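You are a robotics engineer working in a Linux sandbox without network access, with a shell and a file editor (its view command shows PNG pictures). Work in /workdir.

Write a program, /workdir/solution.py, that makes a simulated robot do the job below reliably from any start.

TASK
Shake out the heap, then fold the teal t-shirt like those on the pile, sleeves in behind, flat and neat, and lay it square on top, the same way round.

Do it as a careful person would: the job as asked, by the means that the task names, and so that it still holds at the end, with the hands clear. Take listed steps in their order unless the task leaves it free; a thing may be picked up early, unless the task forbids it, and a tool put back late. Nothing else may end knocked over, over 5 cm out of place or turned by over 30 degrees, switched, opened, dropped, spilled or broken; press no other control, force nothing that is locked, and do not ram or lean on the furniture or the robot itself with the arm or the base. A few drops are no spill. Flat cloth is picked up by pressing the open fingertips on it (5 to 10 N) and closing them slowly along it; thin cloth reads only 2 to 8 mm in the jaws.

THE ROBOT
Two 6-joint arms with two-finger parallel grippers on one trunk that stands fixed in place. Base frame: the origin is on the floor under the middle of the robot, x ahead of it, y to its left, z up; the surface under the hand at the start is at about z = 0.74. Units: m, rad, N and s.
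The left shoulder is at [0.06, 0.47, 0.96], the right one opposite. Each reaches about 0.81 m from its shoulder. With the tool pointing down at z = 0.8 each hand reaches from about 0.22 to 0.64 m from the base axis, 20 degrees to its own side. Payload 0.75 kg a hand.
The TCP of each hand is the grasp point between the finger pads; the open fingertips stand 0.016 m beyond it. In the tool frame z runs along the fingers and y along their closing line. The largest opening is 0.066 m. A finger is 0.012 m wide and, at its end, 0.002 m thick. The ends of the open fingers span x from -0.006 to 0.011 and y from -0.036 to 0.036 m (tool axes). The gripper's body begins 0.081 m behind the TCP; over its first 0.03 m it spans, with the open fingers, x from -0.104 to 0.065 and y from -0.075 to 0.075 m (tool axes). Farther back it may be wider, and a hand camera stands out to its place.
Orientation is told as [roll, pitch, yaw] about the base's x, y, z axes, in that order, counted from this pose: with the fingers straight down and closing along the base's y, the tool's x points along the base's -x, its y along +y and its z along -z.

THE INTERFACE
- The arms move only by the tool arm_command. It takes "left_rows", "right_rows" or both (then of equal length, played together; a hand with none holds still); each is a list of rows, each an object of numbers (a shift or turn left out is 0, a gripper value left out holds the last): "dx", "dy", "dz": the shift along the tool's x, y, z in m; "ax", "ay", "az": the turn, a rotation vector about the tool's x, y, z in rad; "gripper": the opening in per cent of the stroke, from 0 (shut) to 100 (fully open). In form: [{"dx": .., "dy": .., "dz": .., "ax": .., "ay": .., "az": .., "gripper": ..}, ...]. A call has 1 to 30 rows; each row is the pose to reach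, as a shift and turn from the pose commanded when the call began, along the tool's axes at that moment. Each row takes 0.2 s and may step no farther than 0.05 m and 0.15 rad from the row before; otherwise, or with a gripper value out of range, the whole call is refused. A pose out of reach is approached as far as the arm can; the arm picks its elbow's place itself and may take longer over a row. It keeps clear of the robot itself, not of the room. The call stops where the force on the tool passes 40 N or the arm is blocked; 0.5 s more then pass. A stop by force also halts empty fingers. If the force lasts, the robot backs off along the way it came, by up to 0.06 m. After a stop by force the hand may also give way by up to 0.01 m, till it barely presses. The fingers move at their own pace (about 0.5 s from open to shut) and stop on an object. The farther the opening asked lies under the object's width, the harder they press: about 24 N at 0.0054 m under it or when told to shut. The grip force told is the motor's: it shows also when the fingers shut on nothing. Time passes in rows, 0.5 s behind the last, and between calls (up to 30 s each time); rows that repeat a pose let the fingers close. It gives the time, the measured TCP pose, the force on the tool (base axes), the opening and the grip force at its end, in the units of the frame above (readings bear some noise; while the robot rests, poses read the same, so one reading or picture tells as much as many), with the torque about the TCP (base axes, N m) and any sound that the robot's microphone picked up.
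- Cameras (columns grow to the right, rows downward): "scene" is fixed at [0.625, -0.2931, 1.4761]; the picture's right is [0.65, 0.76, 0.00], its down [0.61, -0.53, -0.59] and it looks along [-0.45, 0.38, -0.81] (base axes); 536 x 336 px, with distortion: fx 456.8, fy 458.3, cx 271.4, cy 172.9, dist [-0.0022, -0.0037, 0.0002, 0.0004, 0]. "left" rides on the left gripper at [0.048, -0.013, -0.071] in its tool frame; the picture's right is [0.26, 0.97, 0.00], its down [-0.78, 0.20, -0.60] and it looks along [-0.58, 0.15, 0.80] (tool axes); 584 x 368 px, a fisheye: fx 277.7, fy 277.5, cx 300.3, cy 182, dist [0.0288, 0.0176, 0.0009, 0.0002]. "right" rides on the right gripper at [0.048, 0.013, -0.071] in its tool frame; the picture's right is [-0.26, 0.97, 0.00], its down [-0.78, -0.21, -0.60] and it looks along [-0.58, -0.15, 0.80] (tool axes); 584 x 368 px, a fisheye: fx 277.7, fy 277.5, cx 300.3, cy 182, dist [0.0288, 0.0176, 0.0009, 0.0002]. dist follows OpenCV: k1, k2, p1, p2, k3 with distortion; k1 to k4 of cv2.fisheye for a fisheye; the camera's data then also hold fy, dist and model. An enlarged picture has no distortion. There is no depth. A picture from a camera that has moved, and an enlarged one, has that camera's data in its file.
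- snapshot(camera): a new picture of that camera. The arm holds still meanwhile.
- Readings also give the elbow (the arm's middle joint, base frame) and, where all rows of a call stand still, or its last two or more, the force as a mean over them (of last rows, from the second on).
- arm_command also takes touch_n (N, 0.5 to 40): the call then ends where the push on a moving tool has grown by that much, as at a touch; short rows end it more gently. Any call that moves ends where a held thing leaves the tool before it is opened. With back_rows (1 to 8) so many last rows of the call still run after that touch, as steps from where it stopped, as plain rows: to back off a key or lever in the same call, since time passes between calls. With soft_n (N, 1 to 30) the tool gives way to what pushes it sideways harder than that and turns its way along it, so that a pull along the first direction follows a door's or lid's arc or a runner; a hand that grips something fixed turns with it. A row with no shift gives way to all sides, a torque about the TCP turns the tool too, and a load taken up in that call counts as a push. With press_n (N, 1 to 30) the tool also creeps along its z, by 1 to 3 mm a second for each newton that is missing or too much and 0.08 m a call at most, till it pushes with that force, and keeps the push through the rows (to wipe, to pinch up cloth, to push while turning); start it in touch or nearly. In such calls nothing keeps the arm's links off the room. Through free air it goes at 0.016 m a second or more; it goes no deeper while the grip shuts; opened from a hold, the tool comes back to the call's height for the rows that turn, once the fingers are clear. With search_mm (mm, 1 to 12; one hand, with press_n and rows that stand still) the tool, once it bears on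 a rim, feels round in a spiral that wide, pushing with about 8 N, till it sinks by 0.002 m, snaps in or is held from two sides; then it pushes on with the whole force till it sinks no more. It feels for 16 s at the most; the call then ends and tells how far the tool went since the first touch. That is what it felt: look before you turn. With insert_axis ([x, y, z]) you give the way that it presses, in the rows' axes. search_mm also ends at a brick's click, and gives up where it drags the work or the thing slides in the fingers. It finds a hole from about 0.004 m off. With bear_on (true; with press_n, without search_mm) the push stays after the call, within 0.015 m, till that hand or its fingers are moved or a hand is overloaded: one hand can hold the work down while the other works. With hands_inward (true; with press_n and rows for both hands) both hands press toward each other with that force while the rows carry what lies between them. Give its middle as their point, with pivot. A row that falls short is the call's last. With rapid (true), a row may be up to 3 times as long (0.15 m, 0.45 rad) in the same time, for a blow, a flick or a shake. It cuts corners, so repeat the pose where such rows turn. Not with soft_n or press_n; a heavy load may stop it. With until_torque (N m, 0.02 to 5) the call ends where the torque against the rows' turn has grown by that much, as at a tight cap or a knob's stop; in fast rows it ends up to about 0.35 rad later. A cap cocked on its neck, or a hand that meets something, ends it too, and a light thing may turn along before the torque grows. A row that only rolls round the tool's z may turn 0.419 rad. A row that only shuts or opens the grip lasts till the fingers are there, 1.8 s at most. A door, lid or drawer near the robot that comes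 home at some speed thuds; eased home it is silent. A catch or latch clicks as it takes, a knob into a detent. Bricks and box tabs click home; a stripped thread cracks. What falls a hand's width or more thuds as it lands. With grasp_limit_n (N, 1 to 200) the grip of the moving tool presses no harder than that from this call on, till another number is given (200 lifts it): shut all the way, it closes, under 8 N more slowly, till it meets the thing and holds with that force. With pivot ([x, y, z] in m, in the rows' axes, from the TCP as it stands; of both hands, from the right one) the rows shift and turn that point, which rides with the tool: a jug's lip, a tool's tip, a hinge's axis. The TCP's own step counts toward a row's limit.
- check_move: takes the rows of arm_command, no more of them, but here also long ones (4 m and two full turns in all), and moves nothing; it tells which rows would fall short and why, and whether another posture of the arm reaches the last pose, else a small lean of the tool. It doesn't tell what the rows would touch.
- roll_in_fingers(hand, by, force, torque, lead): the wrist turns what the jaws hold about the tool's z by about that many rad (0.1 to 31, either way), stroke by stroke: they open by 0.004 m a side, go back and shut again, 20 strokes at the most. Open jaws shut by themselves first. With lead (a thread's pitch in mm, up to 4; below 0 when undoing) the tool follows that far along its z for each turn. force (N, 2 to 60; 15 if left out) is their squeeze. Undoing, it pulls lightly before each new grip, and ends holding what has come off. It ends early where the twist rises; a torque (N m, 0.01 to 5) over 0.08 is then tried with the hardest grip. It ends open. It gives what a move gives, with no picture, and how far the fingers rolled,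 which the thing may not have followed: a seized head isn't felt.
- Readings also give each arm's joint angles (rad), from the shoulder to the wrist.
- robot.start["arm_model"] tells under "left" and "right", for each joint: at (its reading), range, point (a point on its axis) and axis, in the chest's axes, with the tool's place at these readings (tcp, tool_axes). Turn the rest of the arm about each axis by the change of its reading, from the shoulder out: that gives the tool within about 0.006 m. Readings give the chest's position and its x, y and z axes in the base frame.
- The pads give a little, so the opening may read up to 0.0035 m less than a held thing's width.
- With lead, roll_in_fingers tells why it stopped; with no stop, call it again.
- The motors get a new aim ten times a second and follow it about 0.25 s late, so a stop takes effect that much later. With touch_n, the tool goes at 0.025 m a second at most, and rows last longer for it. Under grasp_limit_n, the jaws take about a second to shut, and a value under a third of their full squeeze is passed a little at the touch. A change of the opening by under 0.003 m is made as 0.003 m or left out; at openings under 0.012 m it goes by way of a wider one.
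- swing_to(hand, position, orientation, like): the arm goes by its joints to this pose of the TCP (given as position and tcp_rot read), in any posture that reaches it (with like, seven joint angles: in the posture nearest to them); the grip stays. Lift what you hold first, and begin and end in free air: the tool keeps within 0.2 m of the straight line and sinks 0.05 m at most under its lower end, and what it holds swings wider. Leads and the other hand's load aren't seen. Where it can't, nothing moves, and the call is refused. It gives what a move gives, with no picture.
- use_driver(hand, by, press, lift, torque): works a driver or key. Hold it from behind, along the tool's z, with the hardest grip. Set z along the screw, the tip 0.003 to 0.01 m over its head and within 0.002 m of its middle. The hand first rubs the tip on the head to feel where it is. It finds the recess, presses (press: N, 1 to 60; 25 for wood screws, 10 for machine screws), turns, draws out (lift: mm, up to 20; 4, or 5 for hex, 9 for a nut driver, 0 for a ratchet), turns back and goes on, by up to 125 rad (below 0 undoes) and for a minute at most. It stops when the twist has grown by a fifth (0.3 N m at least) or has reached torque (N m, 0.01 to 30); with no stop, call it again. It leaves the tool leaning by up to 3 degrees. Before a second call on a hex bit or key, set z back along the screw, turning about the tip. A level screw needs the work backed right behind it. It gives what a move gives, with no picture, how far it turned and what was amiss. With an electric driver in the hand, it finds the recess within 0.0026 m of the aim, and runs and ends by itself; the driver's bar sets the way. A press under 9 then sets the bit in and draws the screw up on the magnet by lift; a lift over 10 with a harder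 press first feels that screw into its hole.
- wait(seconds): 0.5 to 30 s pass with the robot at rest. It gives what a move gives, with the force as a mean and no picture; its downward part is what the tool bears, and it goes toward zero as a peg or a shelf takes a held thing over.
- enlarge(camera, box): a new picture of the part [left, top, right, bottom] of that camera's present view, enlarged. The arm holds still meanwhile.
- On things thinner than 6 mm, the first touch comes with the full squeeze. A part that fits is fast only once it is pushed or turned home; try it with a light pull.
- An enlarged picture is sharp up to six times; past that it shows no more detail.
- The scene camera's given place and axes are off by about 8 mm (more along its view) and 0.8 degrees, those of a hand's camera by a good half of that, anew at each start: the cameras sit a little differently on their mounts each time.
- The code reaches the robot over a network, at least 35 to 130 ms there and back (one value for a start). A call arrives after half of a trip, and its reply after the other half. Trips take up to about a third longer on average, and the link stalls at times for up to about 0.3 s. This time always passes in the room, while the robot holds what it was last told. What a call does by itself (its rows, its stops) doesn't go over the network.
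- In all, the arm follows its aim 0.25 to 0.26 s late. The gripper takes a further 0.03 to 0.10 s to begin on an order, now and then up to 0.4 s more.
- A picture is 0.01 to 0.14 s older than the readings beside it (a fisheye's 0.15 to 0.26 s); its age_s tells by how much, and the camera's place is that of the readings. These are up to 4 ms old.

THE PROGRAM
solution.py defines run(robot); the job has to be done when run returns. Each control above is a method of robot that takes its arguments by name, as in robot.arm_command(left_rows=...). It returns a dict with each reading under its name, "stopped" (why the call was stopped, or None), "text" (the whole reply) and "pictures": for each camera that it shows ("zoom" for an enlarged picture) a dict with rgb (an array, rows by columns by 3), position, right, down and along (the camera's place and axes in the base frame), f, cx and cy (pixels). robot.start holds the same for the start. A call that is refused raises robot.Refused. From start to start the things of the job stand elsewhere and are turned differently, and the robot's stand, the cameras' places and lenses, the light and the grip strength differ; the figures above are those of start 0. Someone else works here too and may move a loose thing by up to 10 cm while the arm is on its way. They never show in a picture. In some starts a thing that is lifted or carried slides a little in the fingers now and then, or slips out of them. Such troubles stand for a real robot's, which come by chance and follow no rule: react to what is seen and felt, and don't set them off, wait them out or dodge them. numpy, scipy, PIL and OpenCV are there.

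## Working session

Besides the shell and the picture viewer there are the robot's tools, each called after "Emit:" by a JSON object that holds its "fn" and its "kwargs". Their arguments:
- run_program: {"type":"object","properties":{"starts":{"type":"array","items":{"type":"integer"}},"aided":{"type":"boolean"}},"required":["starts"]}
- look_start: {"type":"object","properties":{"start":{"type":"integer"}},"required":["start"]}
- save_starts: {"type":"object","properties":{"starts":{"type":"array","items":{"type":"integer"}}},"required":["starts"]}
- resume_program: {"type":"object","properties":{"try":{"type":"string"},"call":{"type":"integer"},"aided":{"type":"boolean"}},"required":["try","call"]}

Start 0 reads:
clock: 0.0
left_position: [0.3384, 0.0983, 0.9723]
left_tcp_rot: [0.017, 0.012, -0.004]
left_wrist_force: [-0.3, -0.2, 0.1]
left_ft_torque: [0.01, 0.01, -0.02]
left_width: 0.0659
left_grasp_force: 0.1
left_joint angles: [0.927, 0.4, 0.0, 1.307, 0.0, 1.456, 0.923]
left_elbow: [0.1631, 0.3332, 1.2128]
right_position: [0.3715, -0.19, 1.0139]
right_tcp_rot: [-0.016, 0.018, 0.005]
right_wrist_force: [-0.7, -0.5, -0.2]
right_ft_torque: [0.0, 0.02, -0.03]
right_width: 0.0659
right_grasp_force: 0.0
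right_joint angles: [0.733, 0.223, 0.0, 1.433, 0.0, 1.508, 0.728]
right_elbow: [0.1528, -0.387, 1.2392]
chest position: [-0.0, -0.0002, 0.9599]
chest axes: [[1.0, 0.0, 0.0], [0.0, 1.0, 0.0], [0.0, 0.0, 1.0]]
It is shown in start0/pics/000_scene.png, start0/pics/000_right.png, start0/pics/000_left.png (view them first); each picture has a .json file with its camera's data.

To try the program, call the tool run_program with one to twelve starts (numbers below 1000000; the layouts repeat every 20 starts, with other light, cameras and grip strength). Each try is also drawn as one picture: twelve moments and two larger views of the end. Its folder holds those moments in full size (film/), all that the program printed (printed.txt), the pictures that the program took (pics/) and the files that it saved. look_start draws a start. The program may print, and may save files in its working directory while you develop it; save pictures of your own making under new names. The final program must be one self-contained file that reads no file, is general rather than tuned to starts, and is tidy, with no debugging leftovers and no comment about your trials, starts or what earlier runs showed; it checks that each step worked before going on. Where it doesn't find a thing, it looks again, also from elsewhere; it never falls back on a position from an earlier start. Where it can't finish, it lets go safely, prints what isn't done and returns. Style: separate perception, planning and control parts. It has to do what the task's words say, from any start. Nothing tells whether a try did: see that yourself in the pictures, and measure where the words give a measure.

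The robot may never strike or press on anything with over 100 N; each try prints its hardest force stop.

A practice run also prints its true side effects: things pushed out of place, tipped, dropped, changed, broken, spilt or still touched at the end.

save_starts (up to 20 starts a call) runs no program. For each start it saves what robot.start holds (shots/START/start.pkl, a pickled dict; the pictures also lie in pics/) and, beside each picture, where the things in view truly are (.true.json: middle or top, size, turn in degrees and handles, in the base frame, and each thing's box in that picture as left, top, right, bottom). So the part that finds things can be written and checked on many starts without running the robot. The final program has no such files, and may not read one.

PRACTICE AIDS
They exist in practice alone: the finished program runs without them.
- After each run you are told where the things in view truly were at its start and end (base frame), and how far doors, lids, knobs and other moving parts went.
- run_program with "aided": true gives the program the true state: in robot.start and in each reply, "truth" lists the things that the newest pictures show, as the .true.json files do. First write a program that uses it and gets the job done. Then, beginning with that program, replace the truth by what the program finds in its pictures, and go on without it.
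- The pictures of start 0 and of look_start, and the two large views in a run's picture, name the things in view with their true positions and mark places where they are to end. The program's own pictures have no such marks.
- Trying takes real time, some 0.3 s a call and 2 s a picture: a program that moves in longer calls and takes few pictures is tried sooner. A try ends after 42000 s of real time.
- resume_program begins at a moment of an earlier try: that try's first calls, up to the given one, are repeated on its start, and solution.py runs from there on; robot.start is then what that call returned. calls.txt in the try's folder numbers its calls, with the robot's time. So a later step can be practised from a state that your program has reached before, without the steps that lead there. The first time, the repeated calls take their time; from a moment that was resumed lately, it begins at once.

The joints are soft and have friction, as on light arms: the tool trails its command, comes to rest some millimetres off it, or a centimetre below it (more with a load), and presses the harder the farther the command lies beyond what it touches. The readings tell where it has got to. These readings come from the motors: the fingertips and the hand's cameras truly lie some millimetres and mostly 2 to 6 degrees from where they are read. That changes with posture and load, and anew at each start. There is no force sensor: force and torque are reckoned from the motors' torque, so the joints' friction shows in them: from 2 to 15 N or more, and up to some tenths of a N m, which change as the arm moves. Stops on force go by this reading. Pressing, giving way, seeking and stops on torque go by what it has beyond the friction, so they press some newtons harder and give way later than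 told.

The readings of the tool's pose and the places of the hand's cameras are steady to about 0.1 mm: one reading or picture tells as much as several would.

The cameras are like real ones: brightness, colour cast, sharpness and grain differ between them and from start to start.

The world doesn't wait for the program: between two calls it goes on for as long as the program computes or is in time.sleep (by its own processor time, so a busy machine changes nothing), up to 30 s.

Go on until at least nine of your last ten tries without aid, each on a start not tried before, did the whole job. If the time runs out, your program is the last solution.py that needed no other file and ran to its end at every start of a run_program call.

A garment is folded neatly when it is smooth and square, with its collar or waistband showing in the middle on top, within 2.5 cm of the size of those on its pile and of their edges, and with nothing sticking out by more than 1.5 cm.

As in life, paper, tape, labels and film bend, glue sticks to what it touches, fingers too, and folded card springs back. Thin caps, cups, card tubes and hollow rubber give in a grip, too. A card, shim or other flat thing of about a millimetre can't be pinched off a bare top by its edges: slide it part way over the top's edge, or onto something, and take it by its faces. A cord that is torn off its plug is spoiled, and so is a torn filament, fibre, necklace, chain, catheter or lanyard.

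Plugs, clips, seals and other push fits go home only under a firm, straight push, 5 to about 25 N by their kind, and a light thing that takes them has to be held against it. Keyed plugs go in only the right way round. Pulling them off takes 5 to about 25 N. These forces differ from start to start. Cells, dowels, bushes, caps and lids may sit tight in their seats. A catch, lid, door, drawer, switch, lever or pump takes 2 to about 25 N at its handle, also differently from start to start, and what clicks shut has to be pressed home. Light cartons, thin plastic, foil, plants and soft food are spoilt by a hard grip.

```bash
cd /workdir; ls -laR . | head -50; cat start0/pics/*.json; nproc; free -g; python3 -c "import cv2, scipy, numpy; print(cv2.__version__, scipy.__version__, numpy.__version__)"; pip list 2>/dev/null | head -80
```

```text
.:
total 16
drwxr-xr-x  4 agent agent 4096 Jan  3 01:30 .
drwxr-xr-x 22 root  root  4096 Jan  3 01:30 ..
drwxr-xr-x  2 agent agent 4096 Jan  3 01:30 pics
drwxr-xr-x  3 agent agent 4096 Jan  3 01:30 start0

./pics:
total 8
drwxr-xr-x 2 agent agent 4096 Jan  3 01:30 .
drwxr-xr-x 4 agent agent 4096 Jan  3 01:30 ..

./start0:
total 12
drwxr-xr-x 3 agent agent 4096 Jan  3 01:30 .
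drwxr-xr-x 4 agent agent 4096 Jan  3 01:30 ..
drwxr-xr-x 2 agent agent 4096 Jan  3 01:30 pics

./start0/pics:
total 752
drwxr-xr-x 2 agent agent   4096 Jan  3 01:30 .
drwxr-xr-x 3 agent agent   4096 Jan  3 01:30 ..
-rw-r--r-- 1 agent agent    271 Jan  1  1970 000_left.json
-rw-r--r-- 1 agent agent 279358 Jan  1  1970 000_left.png
-rw-r--r-- 1 agent agent    273 Jan  1  1970 000_right.json
-rw-r--r-- 1 agent agent 227586 Jan  1  1970 000_right.png
-rw-r--r-- 1 agent agent    275 Jan  1  1970 000_scene.json
-rw-r--r-- 1 agent agent 237295 Jan  1  1970 000_scene.png
{"position": [0.2921, 0.0849, 1.0443], "right": [-0.2524, 0.9674, 0.0209], "down": [0.7849, 0.192, 0.5892], "along": [0.566, 0.1651, -0.8077], "f": 277.7, "cx": 300.3, "cy": 182.0, "fy": 277.5, "dist": [0.0288, 0.0176, 0.0009, 0.0002], "model": "fisheye", "age_s": 0.253}{"position": [0.3238, -0.1775, 1.0852], "right": [0.2511, 0.9678, -0.0191], "down": [0.787, -0.1926, 0.5861], "along": [0.5635, -0.1622, -0.81], "f": 277.7, "cx": 300.3, "cy": 182.0, "fy": 277.5, "dist": [0.0288, 0.0176, 0.0009, 0.0002], "model": "fisheye", "age_s": 0.178}{"position": [0.625, -0.2931, 1.4761], "right": [0.6512, 0.7589, 0.0], "down": [0.6129, -0.5259, -0.5897], "along": [-0.4476, 0.384, -0.8076], "f": 456.8, "cx": 271.4, "cy": 172.9, "fy": 458.3, "dist": [-0.0022, -0.0037, 0.0002, 0.0004, 0], "model": "radial", "age_s": 0.085}2
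               total        used        free      shared  buff/cache   available
Mem:               3           0           3           0           0           3
Swap:              0           0           0
4.12.0 1.16.1 2.3.5
```

View /workdir/start0/pics/000_scene.png

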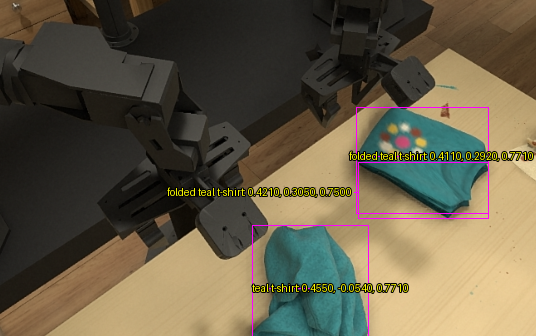

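View /workdir/start0/pics/000_right.png

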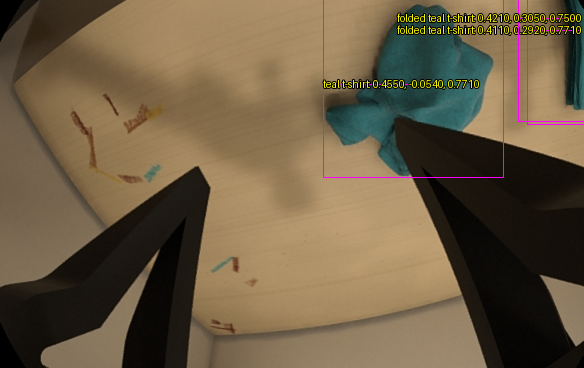

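View /workdir/start0/pics/000_left.png

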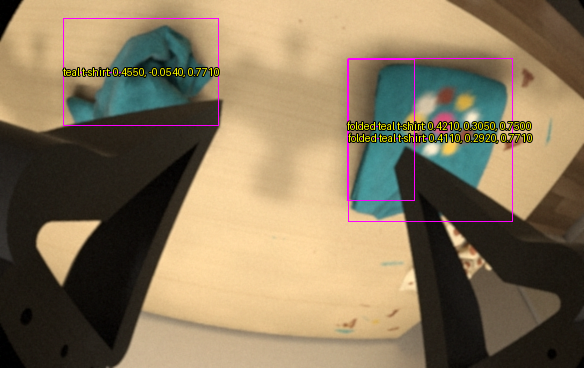

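Emit:
{"fn": "save_starts", "kwargs": {"starts": [0,1,2,3,4,5,6,7,8,9,10,11,12,13,14,15,16,17,18,19]}}

```text
shots/0: start.pkl, pics/000_scene.true.json, pics/000_right.true.json, pics/000_left.true.json
shots/1: start.pkl, pics/000_scene.true.json, pics/000_right.true.json, pics/000_left.true.json
shots/2: start.pkl, pics/000_scene.true.json, pics/000_right.true.json, pics/000_left.true.json
shots/3: start.pkl, pics/000_scene.true.json, pics/000_right.true.json, pics/000_left.true.json
shots/4: start.pkl, pics/000_scene.true.json, pics/000_right.true.json, pics/000_left.true.json
shots/5: start.pkl, pics/000_scene.true.json, pics/000_right.true.json, pics/000_left.true.json
shots/6: start.pkl, pics/000_scene.true.json, pics/000_right.true.json, pics/000_left.true.json
shots/7: start.pkl, pics/000_scene.true.json, pics/000_right.true.json, pics/000_left.true.json
shots/8: start.pkl, pics/000_scene.true.json, pics/000_right.true.json, pics/000_left.true.json
shots/9: start.pkl, pics/000_scene.true.json, pics/000_right.true.json, pics/000_left.true.json
shots/10: start.pkl, pics/000_scene.true.json, pics/000_right.true.json, pics/000_left.true.json
shots/11: start.pkl, pics/000_scene.true.json, pics/000_right.true.json, pics/000_left.true.json
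shots/12: start.pkl, pics/000_scene.true.json, pics/000_right.true.json, pics/000_left.true.json
shots/13: start.pkl, pics/000_scene.true.json, pics/000_right.true.json, pics/000_left.true.json
shots/14: start.pkl, pics/000_scene.true.json, pics/000_right.true.json, pics/000_left.true.json
shots/15: start.pkl, pics/000_scene.true.json, pics/000_right.true.json, pics/000_left.true.json
shots/16: start.pkl, pics/000_scene.true.json, pics/000_right.true.json, pics/000_left.true.json
shots/17: start.pkl, pics/000_scene.true.json, pics/000_right.true.json, pics/000_left.true.json
shots/18: start.pkl, pics/000_scene.true.json, pics/000_right.true.json, pics/000_left.true.json
shots/19: start.pkl, pics/000_scene.true.json, pics/000_right.true.json, pics/000_left.true.json
```

Emit:
{"fn": "look_start", "kwargs": {"start": 1}}

```text
clock: 0.0
left_position: [0.345, 0.0715, 0.9734]
left_tcp_rot: [0.019, 0.014, -0.005]
left_wrist_force: [0.5, -0.8, 0.0]
left_ft_torque: [-0.02, -0.01, -0.01]
left_width: 0.066
left_grasp_force: 0.1
left_joint angles: [0.949, 0.497, 0.0, 1.147, 0.002, 1.52, 0.944]
left_elbow: [0.174, 0.311, 1.1952]
right_position: [0.3024, -0.1848, 1.0981]
right_tcp_rot: [-0.018, 0.014, 0.002]
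right_wrist_force: [0.4, -0.1, 0.3]
right_ft_torque: [0.0, 0.03, -0.01]
right_width: 0.066
right_grasp_force: 0.0
right_joint angles: [0.866, 0.075, 0.0, 1.351, 0.0, 1.738, 0.864]
right_elbow: [0.1128, -0.408, 1.255]
chest position: [-0.0001, 0.0, 0.96]
chest axes: [[1.0, 0.0, 0.0], [0.0, 1.0, 0.0], [0.0, 0.0, 1.0]]
pictures: runs/002_start1/pics/000_scene.png, runs/002_start1/pics/000_right.png, runs/002_start1/pics/000_left.png
```

```bash
cd /workdir; cat shots/0/pics/*.true.json; echo; ls shots/0/pics; python3 -c "
import pickle
d=pickle.load(open('shots/0/start.pkl','rb'))
for k,v in d.items():
    if k=='pictures':
        for c,p in v.items(): print(c,{a:(b if a!='rgb' else b.shape) for a,b in p.items()})
    else: print(k,repr(v))
"
python3 -c "
import cv2,numpy as np
ims=[cv2.imread(f'shots/{i}/pics/000_scene.png') for i in range(20)]
print([i.shape for i in ims])
ims=[cv2.resize(i,(402,252)) for i in ims]
for i,m in enumerate(ims): cv2.putText(m,str(i),(5,20),0,0.7,(0,255,255),2)
cv2.imwrite('m.png',np.vstack([np.hstack(ims[r*4:r*4+4]) for r in range(5)]))
"
```

```text
{"time_s": 0.0, "things": [{"name": "teal t-shirt", "centre": [0.455, -0.054, 0.771], "corners": [[0.348, -0.027, 0.778], [0.462, -0.175, 0.753], [0.583, -0.085, 0.744], [0.456, 0.035, 0.746]], "top_z": 0.837, "own_corners": [[0.464, -0.014, 0.741], [0.483, -0.064, 0.742], [0.467, -0.174, 0.741], [0.399, -0.017, 0.741]], "lies_open": 0.2, "neck": [0.455, -0.078, 0.783], "box": [63, 18, 218, 125]}, {"name": "folded teal t-shirt", "centre": [0.411, 0.292, 0.771], "size": [0.189, 0.229, 0.021], "yaw": -75.0, "tilt": 0, "foot_top_z": [0.761, 0.782], "box": [348, 58, 512, 221]}, {"name": "folded teal t-shirt", "centre": [0.421, 0.305, 0.75], "size": [0.189, 0.229, 0.021], "yaw": -78.0, "tilt": 0, "foot_top_z":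 [0.738, 0.762], "box": [347, 59, 414, 200]}]}{"time_s": 0.0, "things": [{"name": "teal t-shirt", "centre": [0.455, -0.054, 0.771], "corners": [[0.348, -0.027, 0.778], [0.462, -0.175, 0.753], [0.583, -0.085, 0.744], [0.456, 0.035, 0.746]], "top_z": 0.837, "own_corners": [[0.464, -0.014, 0.741], [0.483, -0.064, 0.742], [0.467, -0.174, 0.741], [0.399, -0.017, 0.741]], "lies_open": 0.2, "neck": [0.455, -0.078, 0.783], "box": [323, -7, 503, 177]}, {"name": "folded teal t-shirt", "centre": [0.411, 0.292, 0.771], "size": [0.189, 0.229, 0.021], "yaw": -75.0, "tilt": 0, "foot_top_z": [0.761, 0.782], "box": [527, -63, 634, 124]}, {"name": "folded teal t-shirt", "centre": [0.421, 0.305, 0.75], "size": [0.189, 0.229, 0.021], "yaw": -78.0, "tilt": 0, "foot_top_z": [0.738, 0.762], "box": [518, -67, 634, 121]}]}{"time_s": 0.0, "things": [{"name": "teal t-shirt", "centre": [0.455, -0.054, 0.771], "corners": [[0.348, -0.027, 0.778], [0.462, -0.175, 0.753], [0.583, -0.085, 0.744], [0.456, 0.035, 0.746]], "top_z": 0.837, "own_corners": [[0.464, -0.014, 0.741], [0.483, -0.064, 0.742], [0.467, -0.174, 0.741], [0.399, -0.017, 0.741]], "lies_open": 0.2, "neck": [0.455, -0.078, 0.783], "box": [252, 225, 368, 346]}, {"name": "folded teal t-shirt", "centre": [0.411, 0.292, 0.771], "size": [0.189, 0.229, 0.021], "yaw": -75.0, "tilt": 0, "foot_top_z": [0.761, 0.782], "box": [356, 107, 488, 213]}, {"name": "folded teal t-shirt", "centre": [0.421, 0.305, 0.75], "size": [0.189, 0.229, 0.021], "yaw": -78.0, "tilt": 0, "foot_top_z": [0.738, 0.762], "box": [358, 162, 488, 218]}]}
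000_left.json
000_left.png
000_left.true.json
000_right.json
000_right.png
000_right.true.json
000_scene.json
000_scene.png
000_scene.true.json
stopped None
text 'clock: 0.0\nleft_position: [0.3384, 0.0983, 0.9723]\nleft_tcp_rot: [0.017, 0.012, -0.004]\nleft_wrist_force: [-0.3, -0.2, 0.1]\nleft_ft_torque: [0.01, 0.01, -0.02]\nleft_width: 0.0659\nleft_grasp_force: 0.1\nleft_joint angles: [0.927, 0.4, 0.0, 1.307, 0.0, 1.456, 0.923]\nleft_elbow: [0.1631, 0.3332, 1.2128]\nright_position: [0.3715, -0.19, 1.0139]\nright_tcp_rot: [-0.016, 0.018, 0.005]\nright_wrist_force: [-0.7, -0.5, -0.2]\nright_ft_torque: [0.0, 0.02, -0.03]\nright_width: 0.0659\nright_grasp_force: 0.0\nright_joint angles: [0.733, 0.223, 0.0, 1.433, 0.0, 1.508, 0.728]\nright_elbow: [0.1528, -0.387, 1.2392]\nchest position: [-0.0, -0.0002, 0.9599]\nchest axes: [[1.0, 0.0, 0.0], [0.0, 1.0, 0.0], [0.0, 0.0, 1.0]]'
clock 0.0
left_position [0.3384, 0.0983, 0.9723]
left_tcp_rot [0.017, 0.012, -0.004]
left_wrist_force [-0.3, -0.2, 0.1]
left_ft_torque [0.01, 0.01, -0.02]
left_width 0.0659
left_grasp_force 0.1
left_joint angles [0.927, 0.4, 0.0, 1.307, 0.0, 1.456, 0.923]
left_elbow [0.1631, 0.3332, 1.2128]
right_position [0.3715, -0.19, 1.0139]
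right_tcp_rot [-0.016, 0.018, 0.005]
right_wrist_force [-0.7, -0.5, -0.2]
right_ft_torque [0.0, 0.02, -0.03]
right_width 0.0659
right_grasp_force 0.0
right_joint angles [0.733, 0.223, 0.0, 1.433, 0.0, 1.508, 0.728]
right_elbow [0.1528, -0.387, 1.2392]
chest position [-0.0, -0.0002, 0.9599]
chest axes [[1.0, 0.0, 0.0], [0.0, 1.0, 0.0], [0.0, 0.0, 1.0]]
scene {'position': array([ 0.625 , -0.2931,  1.4761]), 'right': array([0.6512, 0.7589, 0.    ]), 'down': array([ 0.6129, -0.5259, -0.5897]), 'along': array([-0.4476,  0.384 , -0.8076]), 'f': 456.8, 'cx': 271.4, 'cy': 172.9, 'fy': 458.3, 'dist': array([-0.0022, -0.0037,  0.0002,  0.0004,  0.    ]), 'model': 'radial', 'age_s': 0.085, 'rgb': (336, 536, 3)}
right {'position': array([ 0.3238, -0.1775,  1.0852]), 'right': array([ 0.2511,  0.9678, -0.0191]), 'down': array([ 0.787 , -0.1926,  0.5861]), 'along': array([ 0.5635, -0.1622, -0.81  ]), 'f': 277.7, 'cx': 300.3, 'cy': 182.0, 'fy': 277.5, 'dist': array([0.0288, 0.0176, 0.0009, 0.0002]), 'model': 'fisheye', 'age_s': 0.178, 'rgb': (368, 584, 3)}
left {'position': array([0.2921, 0.0849, 1.0443]), 'right': array([-0.2524,  0.9674,  0.0209]), 'down': array([0.7849, 0.192 , 0.5892]), 'along': array([ 0.566 ,  0.1651, -0.8077]), 'f': 277.7, 'cx': 300.3, 'cy': 182.0, 'fy': 277.5, 'dist': array([0.0288, 0.0176, 0.0009, 0.0002]), 'model': 'fisheye', 'age_s': 0.253, 'rgb': (368, 584, 3)}
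arm_model {'left': {'at': [0.92764, 0.4002, 0.0, 1.30778, 0.0, 1.4563, 0.92293], 'range': [[-3.05433, 3.05433], [-1.81514, 1.22173], [0.0, 0.0], [0.03491, 3.10669], [-3.05433, 3.05433], [-1.8326, 2.19911], [-3.05433, 3.05433]], 'point': [[0.06, 0.47, -0.048], [0.06, 0.47, 0.0], [0.06, 0.47, 0.0], [0.163, 0.3326, 0.2531], [0.2818, 0.1741, 0.2257], [0.3412, 0.0948, 0.2121], [0.3398, 0.0967, 0.1073]], 'axis': [[0.0, 0.0, -1.0], [0.8002, 0.5998, 0.0], [0.0, 0.0, 0.0], [0.8002, 0.5998, 0.0], [-0.5941, 0.7927, 0.1368], [0.8002, 0.5998, -0.0001], [0.0137, -0.0181, 0.9997]], 'slides': [False, False, False, False, False, False, False], 'tcp': [0.3386, 0.0984, 0.0124], 'tool_axes': [[-0.9999, 0.0037, 0.013], [0.0039, 0.9998, 0.0181], [-0.0129, 0.0181, -0.9998]]}, 'right': {'at': [0.73269, 0.2234, 0.0, 1.43326, 0.00017, 1.50796, 0.72728], 'range': [[-3.05433, 3.05433], [-1.81514, 1.22173], [0.0, 0.0], [0.03491, 3.10669], [-3.05433, 3.05433], [-1.8326, 2.19911], [-3.05433, 3.05433]], 'point': [[0.06, -0.47, -0.0481], [0.06, -0.47, 0.0], [0.06, -0.47, 0.0], [0.1526, -0.3867, 0.2793], [0.3007, -0.2534, 0.2622], [0.3748, -0.1868, 0.2536], [0.373, -0.1884, 0.1489]], 'axis': [[0.0, 0.0, 1.0], [-0.6689, 0.7434, 0.0], [0.0, 0.0, 0.0], [-0.6689, 0.7434, 0.0], [0.7406, 0.6664, -0.0858], [-0.6689, 0.7434, 0.0002], [-0.0173, -0.0153, -0.9997]], 'slides': [False, False, False, False, False, False, False], 'tcp': [0.3714, -0.1898, 0.0539], 'tool_axes': [[-0.9999, -0.0044, 0.0166], [-0.0047, 0.9999, -0.0152], [-0.0165, -0.0153, -0.9997]]}}
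[(336, 536, 3), (336, 536, 3), (336, 536, 3), (336, 536, 3), (336, 536, 3), (336, 536, 3), (336, 536, 3), (336, 536, 3), (336, 536, 3), (336, 536, 3), (336, 536, 3), (336, 536, 3), (336, 536, 3), (336, 536, 3), (336, 536, 3), (336, 536, 3), (336, 536, 3), (336, 536, 3), (336, 536, 3), (336, 536, 3)]
```

View /workdir/m.png

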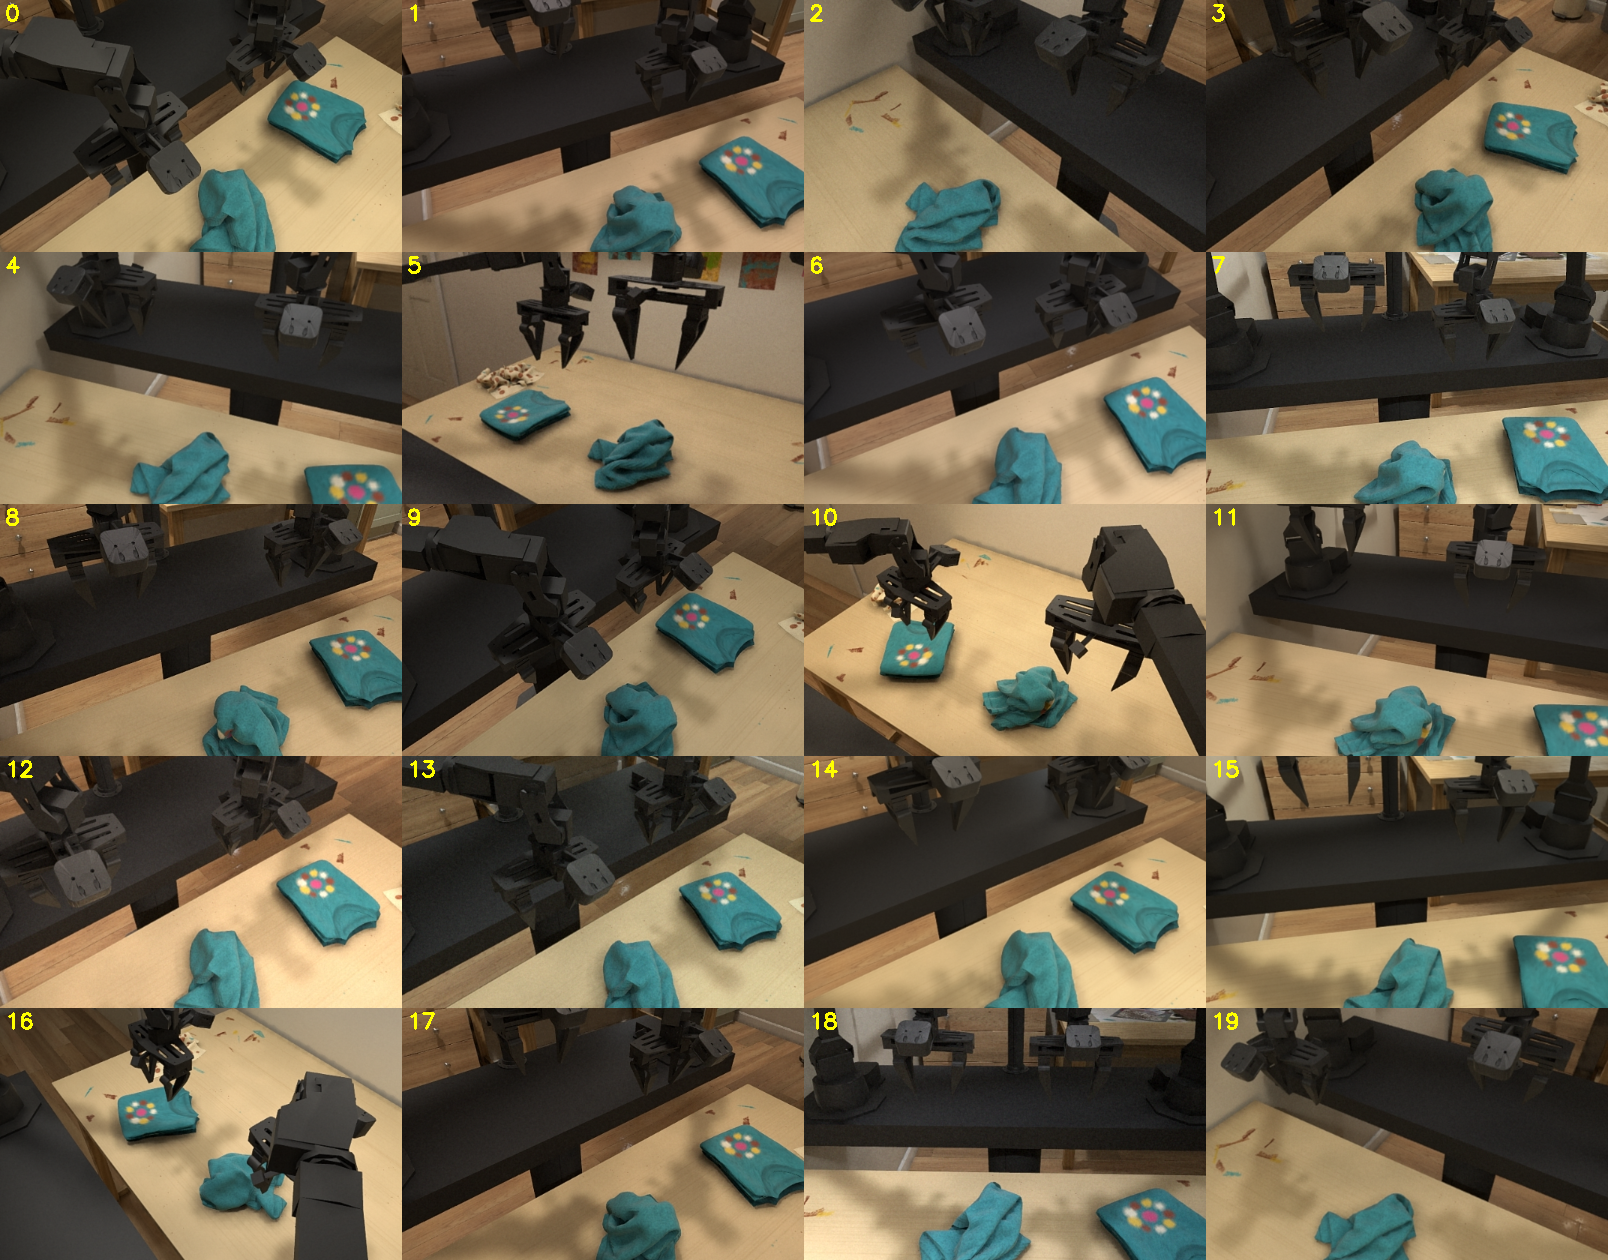

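```bash
cd /workdir; python3 -c "
import json,glob,pickle
for i in range(20):
    th={}
    for c in ['scene','left','right']:
        for t in json.load(open(f'shots/{i}/pics/000_{c}.true.json'))['things']:
            t.pop('box'); th[json.dumps(t)]=t
    d=pickle.load(open(f'shots/{i}/start.pkl','rb'))
    print(i, d['left_position'], d['right_position'], d['pictures']['scene']['position'], d['pictures']['left']['rgb'].shape, d['pictures']['left']['f'], d['pictures']['left'].get('model'))
    for t in th.values():
        if t['name'].startswith('teal'): print('   ',t['centre'],t['top_z'],t['own_corners'],t['lies_open'],t['neck'])
        else: print('   ',t)
"
python3 -c "
import cv2,numpy as np
ims=[cv2.imread(f'shots/{i}/pics/000_left.png') for i in range(20)]
print([i.shape for i in ims])
ims=[cv2.resize(i,(402,252)) for i in ims]
for i,m in enumerate(ims): cv2.putText(m,str(i),(5,20),0,0.7,(0,255,255),2)
cv2.imwrite('m.png',np.vstack([np.hstack(ims[r*4:r*4+4]) for r in range(5)]))
"
```

```text
0 [0.3384, 0.0983, 0.9723] [0.3715, -0.19, 1.0139] [ 0.625  -0.2931  1.4761] (368, 584, 3) 277.7 fisheye
    [0.455, -0.054, 0.771] 0.837 [[0.464, -0.014, 0.741], [0.483, -0.064, 0.742], [0.467, -0.174, 0.741], [0.399, -0.017, 0.741]] 0.2 [0.455, -0.078, 0.783]
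    {'name': 'folded teal t-shirt', 'centre': [0.411, 0.292, 0.771], 'size': [0.189, 0.229, 0.021], 'yaw': -75.0, 'tilt': 0, 'foot_top_z': [0.761, 0.782]}
    {'name': 'folded teal t-shirt', 'centre': [0.421, 0.305, 0.75], 'size': [0.189, 0.229, 0.021], 'yaw': -78.0, 'tilt': 0, 'foot_top_z': [0.738, 0.762]}
1 [0.345, 0.0715, 0.9734] [0.3024, -0.1848, 1.0981] [ 0.7873 -0.2833  1.3668] (368, 584, 3) 277.7 fisheye
    [0.463, -0.061, 0.772] 0.85 [[0.376, -0.068, 0.742], [0.449, -0.056, 0.741], [0.509, -0.159, 0.741], [0.405, 0.015, 0.741]] 0.21 [0.551, -0.084, 0.742]
    {'name': 'folded teal t-shirt', 'centre': [0.454, 0.253, 0.771], 'size': [0.189, 0.229, 0.021], 'yaw': -82.0, 'tilt': 0, 'foot_top_z': [0.761, 0.782]}
    {'name': 'folded teal t-shirt', 'centre': [0.465, 0.264, 0.75], 'size': [0.189, 0.229, 0.021], 'yaw': -84.0, 'tilt': 0, 'foot_top_z': [0.738, 0.762]}
[(368, 584, 3), (368, 584, 3), (368, 584, 3), (368, 584, 3), (368, 584, 3), (368, 584, 3), (368, 584, 3), (368, 584, 3), (368, 584, 3), (368, 584, 3), (368, 584, 3), (368, 584, 3), (368, 584, 3), (368, 584, 3), (368, 584, 3), (368, 584, 3), (368, 584, 3), (368, 584, 3), (368, 584, 3), (368, 584, 3)]Traceback (most recent call last):
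  File "<string>", line 7, in <module>
    t.pop('box'); th[json.dumps(t)]=t
    ~~~~~^^^^^^^
KeyError: 'box'
```

View /workdir/m.png

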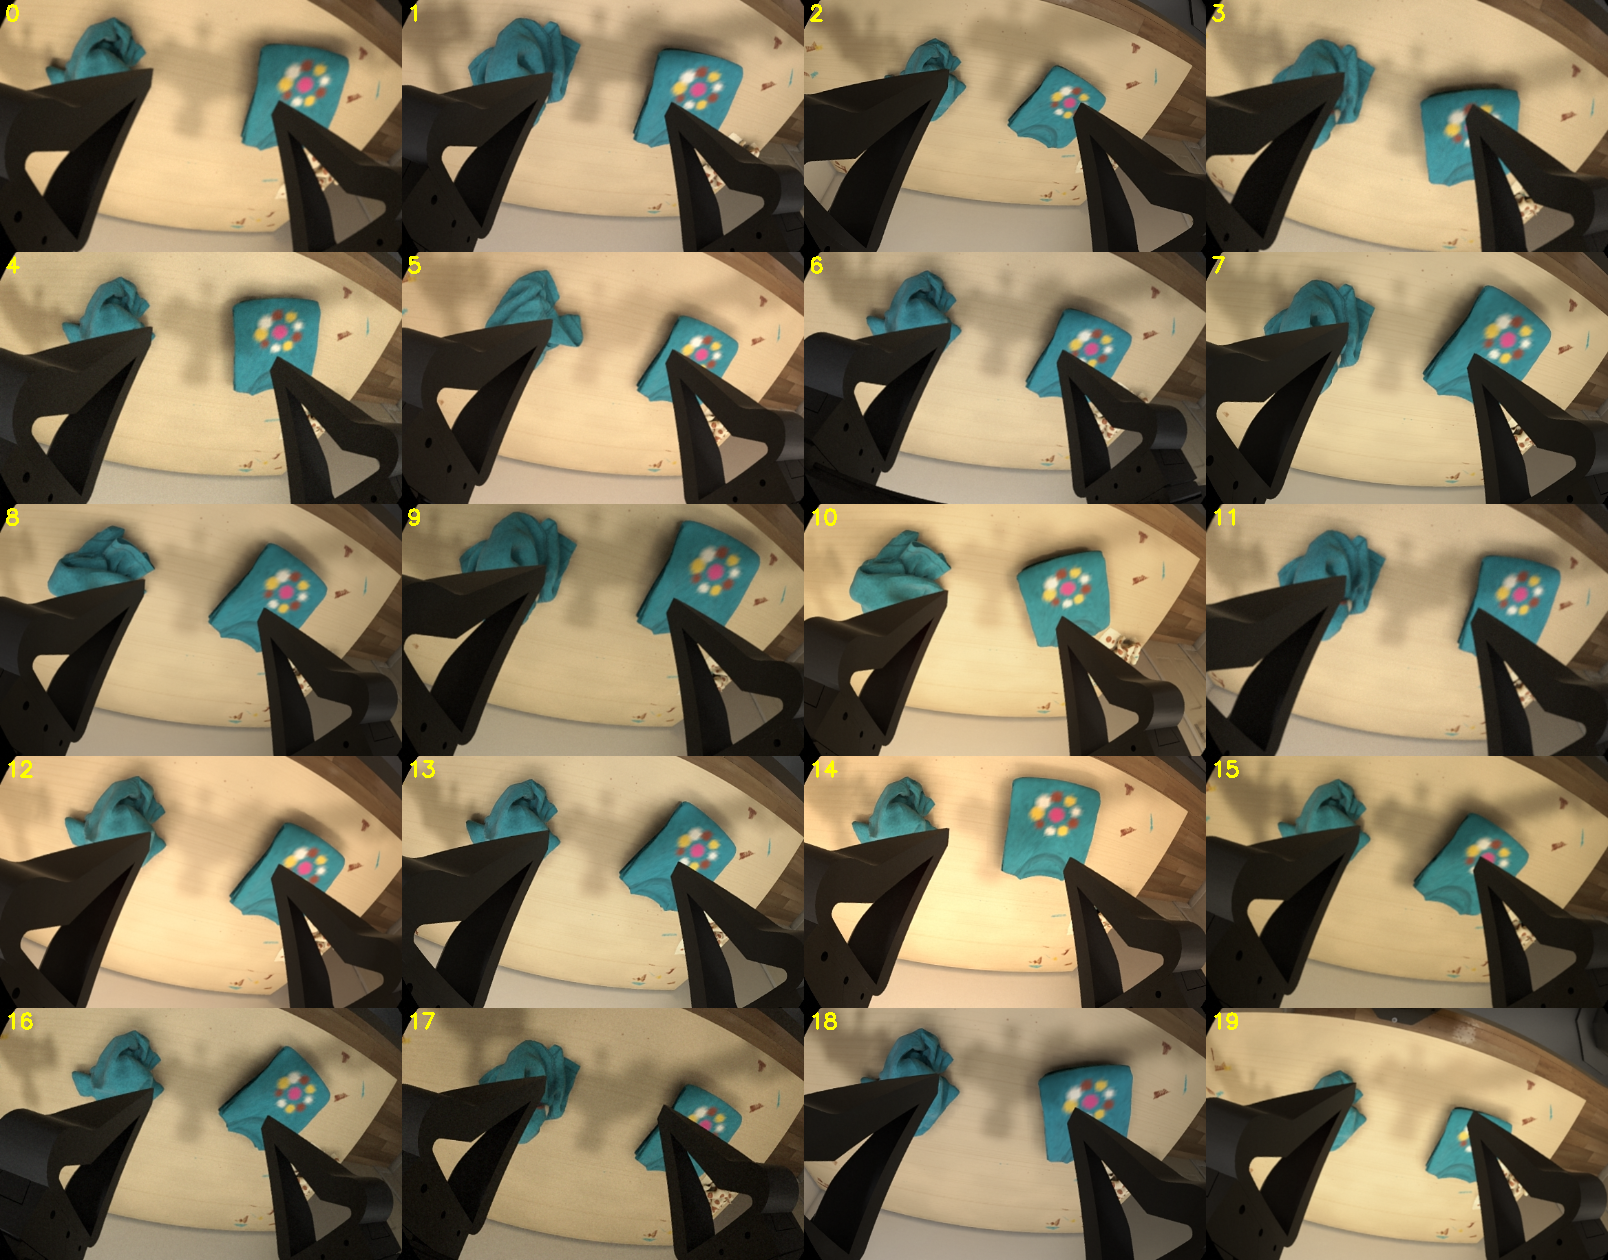

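```bash
cd /workdir; python3 -c "
import json,glob,pickle
for i in range(20):
    th={}
    for c in ['scene','left','right']:
        for t in json.load(open(f'shots/{i}/pics/000_{c}.true.json'))['things']:
            t.pop('box',0); th[json.dumps(t)]=t
    d=pickle.load(open(f'shots/{i}/start.pkl','rb'))
    print(i, d['left_position'], d['right_position'], d['pictures']['scene']['position'], d['pictures']['left']['f'], d['pictures']['left']['cx'],d['pictures']['left']['cy'])
    for t in th.values():
        if t['name'].startswith('teal'): print('   ',t['centre'],t['top_z'],t['own_corners'],t['lies_open'],t['neck'])
        else: print('   ',*t.values())
"
```

```text
0 [0.3384, 0.0983, 0.9723] [0.3715, -0.19, 1.0139] [ 0.625  -0.2931  1.4761] 277.7 300.3 182.0
    [0.455, -0.054, 0.771] 0.837 [[0.464, -0.014, 0.741], [0.483, -0.064, 0.742], [0.467, -0.174, 0.741], [0.399, -0.017, 0.741]] 0.2 [0.455, -0.078, 0.783]
    folded teal t-shirt [0.411, 0.292, 0.771] [0.189, 0.229, 0.021] -75.0 0 [0.761, 0.782]
    folded teal t-shirt [0.421, 0.305, 0.75] [0.189, 0.229, 0.021] -78.0 0 [0.738, 0.762]
1 [0.345, 0.0715, 0.9734] [0.3024, -0.1848, 1.0981] [ 0.7873 -0.2833  1.3668] 277.7 300.3 182.0
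    [0.463, -0.061, 0.772] 0.85 [[0.376, -0.068, 0.742], [0.449, -0.056, 0.741], [0.509, -0.159, 0.741], [0.405, 0.015, 0.741]] 0.21 [0.551, -0.084, 0.742]
    folded teal t-shirt [0.454, 0.253, 0.771] [0.189, 0.229, 0.021] -82.0 0 [0.761, 0.782]
    folded teal t-shirt [0.465, 0.264, 0.75] [0.189, 0.229, 0.021] -84.0 0 [0.738, 0.762]
2 [0.269, 0.1078, 1.0737] [0.3121, -0.1651, 1.0721] [0.6405 0.3038 1.4181] 277.7 300.3 182.0
    [0.455, -0.054, 0.771] 0.837 [[0.464, -0.014, 0.741], [0.483, -0.064, 0.742], [0.467, -0.174, 0.741], [0.399, -0.017, 0.741]] 0.2 [0.455, -0.078, 0.783]
    folded teal t-shirt [0.479, 0.263, 0.771] [0.189, 0.229, 0.021] -107.0 0 [0.761, 0.782]
    folded teal t-shirt [0.489, 0.265, 0.75] [0.189, 0.229, 0.021] -109.0 0 [0.738, 0.762]
3 [0.3407, 0.0907, 0.9736] [0.3091, -0.1723, 1.0799] [ 0.6594 -0.4132  1.3822] 277.7 300.3 182.0
    [0.464, -0.061, 0.772] 0.85 [[0.376, -0.068, 0.742], [0.449, -0.056, 0.741], [0.509, -0.159, 0.741], [0.405, 0.015, 0.741]] 0.21 [0.551, -0.084, 0.742]
    folded teal t-shirt [0.474, 0.243, 0.771] [0.189, 0.229, 0.021] -65.0 0 [0.761, 0.782]
    folded teal t-shirt [0.482, 0.249, 0.75] [0.189, 0.229, 0.021] -68.0 0 [0.738, 0.762]
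4 [0.3368, 0.1079, 1.0216] [0.3657, -0.2016, 1.0433] [0.812  0.1156 1.3614] 277.7 300.3 182.0
    [0.455, -0.054, 0.771] 0.837 [[0.464, -0.014, 0.741], [0.483, -0.064, 0.742], [0.467, -0.174, 0.741], [0.399, -0.017, 0.741]] 0.2 [0.455, -0.078, 0.783]
    folded teal t-shirt [0.432, 0.277, 0.771] [0.189, 0.229, 0.021] -71.0 0 [0.761, 0.782]
    folded teal t-shirt [0.441, 0.287, 0.75] [0.189, 0.229, 0.021] -74.0 0 [0.738, 0.762]
5 [0.3485, 0.0502, 1.0244] [0.2968, -0.1936, 1.0987] [-0.1304 -0.3785  1.2664] 277.7 300.3 182.0
    [0.475, -0.086, 0.771] 0.837 [[0.466, -0.126, 0.741], [0.447, -0.076, 0.742], [0.463, 0.034, 0.741], [0.531, -0.123, 0.741]] 0.2 [0.475, -0.062, 0.783]
    folded teal t-shirt [0.475, 0.277, 0.771] [0.189, 0.229, 0.021] -94.0 0 [0.761, 0.782]
    folded teal t-shirt [0.485, 0.276, 0.75] [0.189, 0.229, 0.021] -97.0 0 [0.738, 0.762]
6 [0.3391, 0.0999, 1.0051] [0.3219, -0.1458, 1.0494] [ 0.7064 -0.2144  1.4508] 277.7 300.3 182.0
    [0.455, -0.054, 0.771] 0.837 [[0.464, -0.014, 0.741], [0.483, -0.064, 0.742], [0.467, -0.174, 0.741], [0.399, -0.017, 0.741]] 0.2 [0.455, -0.078, 0.783]
    folded teal t-shirt [0.469, 0.288, 0.771] [0.189, 0.229, 0.021] -93.0 0 [0.761, 0.782]
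    folded teal t-shirt [0.479, 0.288, 0.75] [0.189, 0.229, 0.021] -96.0 0 [0.738, 0.762]
7 [0.3449, 0.0721, 0.9727] [0.3162, -0.1576, 1.0371] [ 0.8945 -0.1395  1.2815] 277.7 300.3 182.0
    [0.463, -0.061, 0.772] 0.85 [[0.376, -0.068, 0.742], [0.449, -0.056, 0.741], [0.509, -0.159, 0.741], [0.405, 0.015, 0.741]] 0.21 [0.551, -0.084, 0.742]
    folded teal t-shirt [0.422, 0.251, 0.771] [0.189, 0.229, 0.021] -101.0 0 [0.761, 0.782]
    folded teal t-shirt [0.431, 0.249, 0.75] [0.189, 0.229, 0.021] -103.0 0 [0.738, 0.762]
8 [0.3389, 0.0991, 1.007] [0.3333, -0.252, 1.0652] [ 0.7863 -0.3352  1.3529] 277.7 300.3 182.0
    [0.467, -0.079, 0.772] 0.85 [[0.554, -0.071, 0.742], [0.481, -0.084, 0.741], [0.421, 0.019, 0.741], [0.525, -0.155, 0.741]] 0.21 [0.379, -0.056, 0.742]
    folded teal t-shirt [0.437, 0.271, 0.771] [0.189, 0.229, 0.021] -104.0 0 [0.761, 0.782]
    folded teal t-shirt [0.446, 0.27, 0.75] [0.189, 0.229, 0.021] -106.0 0 [0.738, 0.762]
9 [0.3452, 0.0691, 0.9727] [0.3721, -0.1894, 1.018] [ 0.6495 -0.3325  1.4555] 277.7 300.3 182.0
    [0.463, -0.061, 0.772] 0.85 [[0.376, -0.068, 0.742], [0.449, -0.056, 0.741], [0.509, -0.159, 0.741], [0.405, 0.015, 0.741]] 0.21 [0.551, -0.084, 0.742]
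    folded teal t-shirt [0.392, 0.261, 0.771] [0.189, 0.229, 0.021] -85.0 0 [0.761, 0.782]
    folded teal t-shirt [0.404, 0.268, 0.75] [0.189, 0.229, 0.021] -88.0 0 [0.738, 0.762]
10 [0.3359, 0.1096, 1.0164] [0.3472, -0.2323, 1.0821] [ 0.0096 -0.3035  1.4636] 277.7 300.3 182.0
    [0.467, -0.079, 0.772] 0.85 [[0.554, -0.071, 0.742], [0.481, -0.084, 0.741], [0.421, 0.019, 0.741], [0.525, -0.155, 0.741]] 0.21 [0.379, -0.056, 0.742]
    folded teal t-shirt [0.453, 0.283, 0.771] [0.189, 0.229, 0.021] -59.0 0 [0.761, 0.782]
    folded teal t-shirt [0.459, 0.288, 0.75] [0.189, 0.229, 0.021] -61.0 0 [0.738, 0.762]
11 [0.3463, 0.0655, 0.9952] [0.355, -0.2211, 1.0675] [0.8858 0.082  1.2716] 277.7 300.3 182.0
    [0.463, -0.061, 0.772] 0.85 [[0.376, -0.068, 0.742], [0.449, -0.056, 0.741], [0.509, -0.159, 0.741], [0.405, 0.015, 0.741]] 0.21 [0.551, -0.084, 0.742]
    folded teal t-shirt [0.416, 0.291, 0.771] [0.189, 0.229, 0.021] -77.0 0 [0.761, 0.782]
    folded teal t-shirt [0.426, 0.304, 0.75] [0.189, 0.229, 0.021] -80.0 0 [0.738, 0.762]
12 [0.3436, 0.0805, 0.9941] [0.3455, -0.235, 1.0767] [ 0.6975 -0.2631  1.4596] 277.7 300.3 182.0
    [0.455, -0.054, 0.771] 0.837 [[0.464, -0.014, 0.741], [0.483, -0.064, 0.742], [0.467, -0.174, 0.741], [0.399, -0.017, 0.741]] 0.2 [0.455, -0.078, 0.783]
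    folded teal t-shirt [0.446, 0.287, 0.771] [0.189, 0.229, 0.021] -94.0 0 [0.761, 0.782]
    folded teal t-shirt [0.456, 0.286, 0.75] [0.189, 0.229, 0.021] -97.0 0 [0.738, 0.762]
13 [0.3402, 0.095, 1.0203] [0.374, -0.1847, 1.0139] [ 0.7124 -0.3452  1.3859] 277.7 300.3 182.0
    [0.455, -0.054, 0.771] 0.837 [[0.464, -0.014, 0.741], [0.483, -0.064, 0.742], [0.467, -0.174, 0.741], [0.399, -0.017, 0.741]] 0.2 [0.455, -0.078, 0.783]
    folded teal t-shirt [0.429, 0.278, 0.771] [0.189, 0.229, 0.021] -105.0 0 [0.761, 0.782]
    folded teal t-shirt [0.438, 0.278, 0.75] [0.189, 0.229, 0.021] -108.0 0 [0.738, 0.762]
14 [0.3303, 0.1249, 1.0352] [0.3138, -0.1637, 1.0656] [ 0.7592 -0.3268  1.338 ] 277.7 300.3 182.0
    [0.455, -0.054, 0.771] 0.837 [[0.464, -0.014, 0.741], [0.483, -0.064, 0.742], [0.467, -0.174, 0.741], [0.399, -0.017, 0.741]] 0.2 [0.455, -0.078, 0.783]
    folded teal t-shirt [0.411, 0.252, 0.771] [0.189, 0.229, 0.021] -82.0 0 [0.761, 0.782]
    folded teal t-shirt [0.422, 0.262, 0.75] [0.189, 0.229, 0.021] -85.0 0 [0.738, 0.762]
15 [0.3379, 0.1047, 1.0155] [0.3137, -0.1634, 1.0924] [ 0.8783 -0.1363  1.294 ] 277.7 300.3 182.0
    [0.455, -0.054, 0.771] 0.837 [[0.464, -0.014, 0.741], [0.483, -0.064, 0.742], [0.467, -0.174, 0.741], [0.399, -0.017, 0.741]] 0.2 [0.455, -0.078, 0.783]
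    folded teal t-shirt [0.473, 0.252, 0.771] [0.189, 0.229, 0.021] -106.0 0 [0.761, 0.782]
    folded teal t-shirt [0.483, 0.253, 0.75] [0.189, 0.229, 0.021] -108.0 0 [0.738, 0.762]
16 [0.3423, 0.0859, 1.0351] [0.339, -0.2438, 1.0376] [ 0.0904 -0.3751  1.4768] 277.7 300.3 182.0
    [0.455, -0.054, 0.771] 0.837 [[0.464, -0.014, 0.741], [0.483, -0.064, 0.742], [0.467, -0.174, 0.741], [0.399, -0.017, 0.741]] 0.2 [0.455, -0.078, 0.783]
    folded teal t-shirt [0.426, 0.275, 0.771] [0.189, 0.229, 0.021] -112.0 0 [0.761, 0.782]
    folded teal t-shirt [0.435, 0.279, 0.75] [0.189, 0.229, 0.021] -114.0 0 [0.738, 0.762]
17 [0.3461, 0.0678, 1.0025] [0.2599, -0.1276, 1.0788] [ 0.7264 -0.3606  1.3603] 277.7 300.3 182.0
    [0.463, -0.061, 0.772] 0.85 [[0.376, -0.068, 0.742], [0.449, -0.056, 0.741], [0.509, -0.159, 0.741], [0.405, 0.015, 0.741]] 0.21 [0.551, -0.084, 0.742]
    folded teal t-shirt [0.477, 0.297, 0.771] [0.189, 0.229, 0.021] -99.0 0 [0.761, 0.782]
    folded teal t-shirt [0.486, 0.294, 0.75] [0.189, 0.229, 0.021] -101.0 0 [0.738, 0.762]
18 [0.3366, 0.1054, 0.9976] [0.321, -0.1463, 1.0013] [ 0.9059 -0.0034  1.2652] 277.7 300.3 182.0
    [0.455, -0.054, 0.771] 0.837 [[0.464, -0.014, 0.741], [0.483, -0.064, 0.742], [0.467, -0.174, 0.741], [0.399, -0.017, 0.741]] 0.2 [0.455, -0.078, 0.783]
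    folded teal t-shirt [0.454, 0.284, 0.771] [0.189, 0.229, 0.021] -65.0 0 [0.761, 0.782]
    folded teal t-shirt [0.461, 0.29, 0.75] [0.189, 0.229, 0.021] -68.0 0 [0.738, 0.762]
19 [0.2722, 0.0978, 1.067] [0.3802, -0.2476, 1.0015] [0.7424 0.1863 1.3952] 277.7 300.3 182.0
    [0.455, -0.054, 0.771] 0.837 [[0.464, -0.014, 0.741], [0.483, -0.064, 0.742], [0.467, -0.174, 0.741], [0.399, -0.017, 0.741]] 0.2 [0.455, -0.078, 0.783]
    folded teal t-shirt [0.475, 0.303, 0.771] [0.189, 0.229, 0.021] -90.0 0 [0.761, 0.782]
    folded teal t-shirt [0.486, 0.306, 0.75] [0.189, 0.229, 0.021] -92.0 0 [0.738, 0.762]
```

```bash
cd /workdir; which gcc g++ cc clang tcc rustc go as ld; python3 --version; python3 -c "
import pkgutil
print(sorted(m.name for m in pkgutil.iter_modules() if 'site-packages' in str(m.module_finder) or 'dist-packages' in str(m.module_finder)))"; lscpu | head -20; df -h /workdir
python3 -c "
import cv2,numpy as np
ims=[cv2.imread(f'shots/{i}/pics/000_scene.png') for i in (5,10,16,7)]
ims=[cv2.resize(i,None,fx=1.6,fy=1.6,interpolation=cv2.INTER_CUBIC) for i in ims]
cv2.imwrite('m.png',np.vstack([np.hstack(ims[r*2:r*2+2]) for r in range(2)]))
"
```

```text
Python 3.13.15
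['OpenGL', 'PIL', 'absl', 'etils', 'fsspec', 'glfw', 'importlib_resources', 'mujoco', 'numpy', 'scipy', 'typing_extensions', 'zipp']
Filesystem      Size  Used Avail Use% Mounted on
/dev/vda        252G  1.4G   80G   2% /which: no gcc in (/usr/local/sbin:/usr/local/bin:/usr/sbin:/usr/bin:/sbin:/bin)
which: no g++ in (/usr/local/sbin:/usr/local/bin:/usr/sbin:/usr/bin:/sbin:/bin)
which: no cc in (/usr/local/sbin:/usr/local/bin:/usr/sbin:/usr/bin:/sbin:/bin)
which: no clang in (/usr/local/sbin:/usr/local/bin:/usr/sbin:/usr/bin:/sbin:/bin)
which: no tcc in (/usr/local/sbin:/usr/local/bin:/usr/sbin:/usr/bin:/sbin:/bin)
which: no rustc in (/usr/local/sbin:/usr/local/bin:/usr/sbin:/usr/bin:/sbin:/bin)
which: no go in (/usr/local/sbin:/usr/local/bin:/usr/sbin:/usr/bin:/sbin:/bin)
which: no as in (/usr/local/sbin:/usr/local/bin:/usr/sbin:/usr/bin:/sbin:/bin)
which: no ld in (/usr/local/sbin:/usr/local/bin:/usr/sbin:/usr/bin:/sbin:/bin)
bash: lscpu: command not found
```

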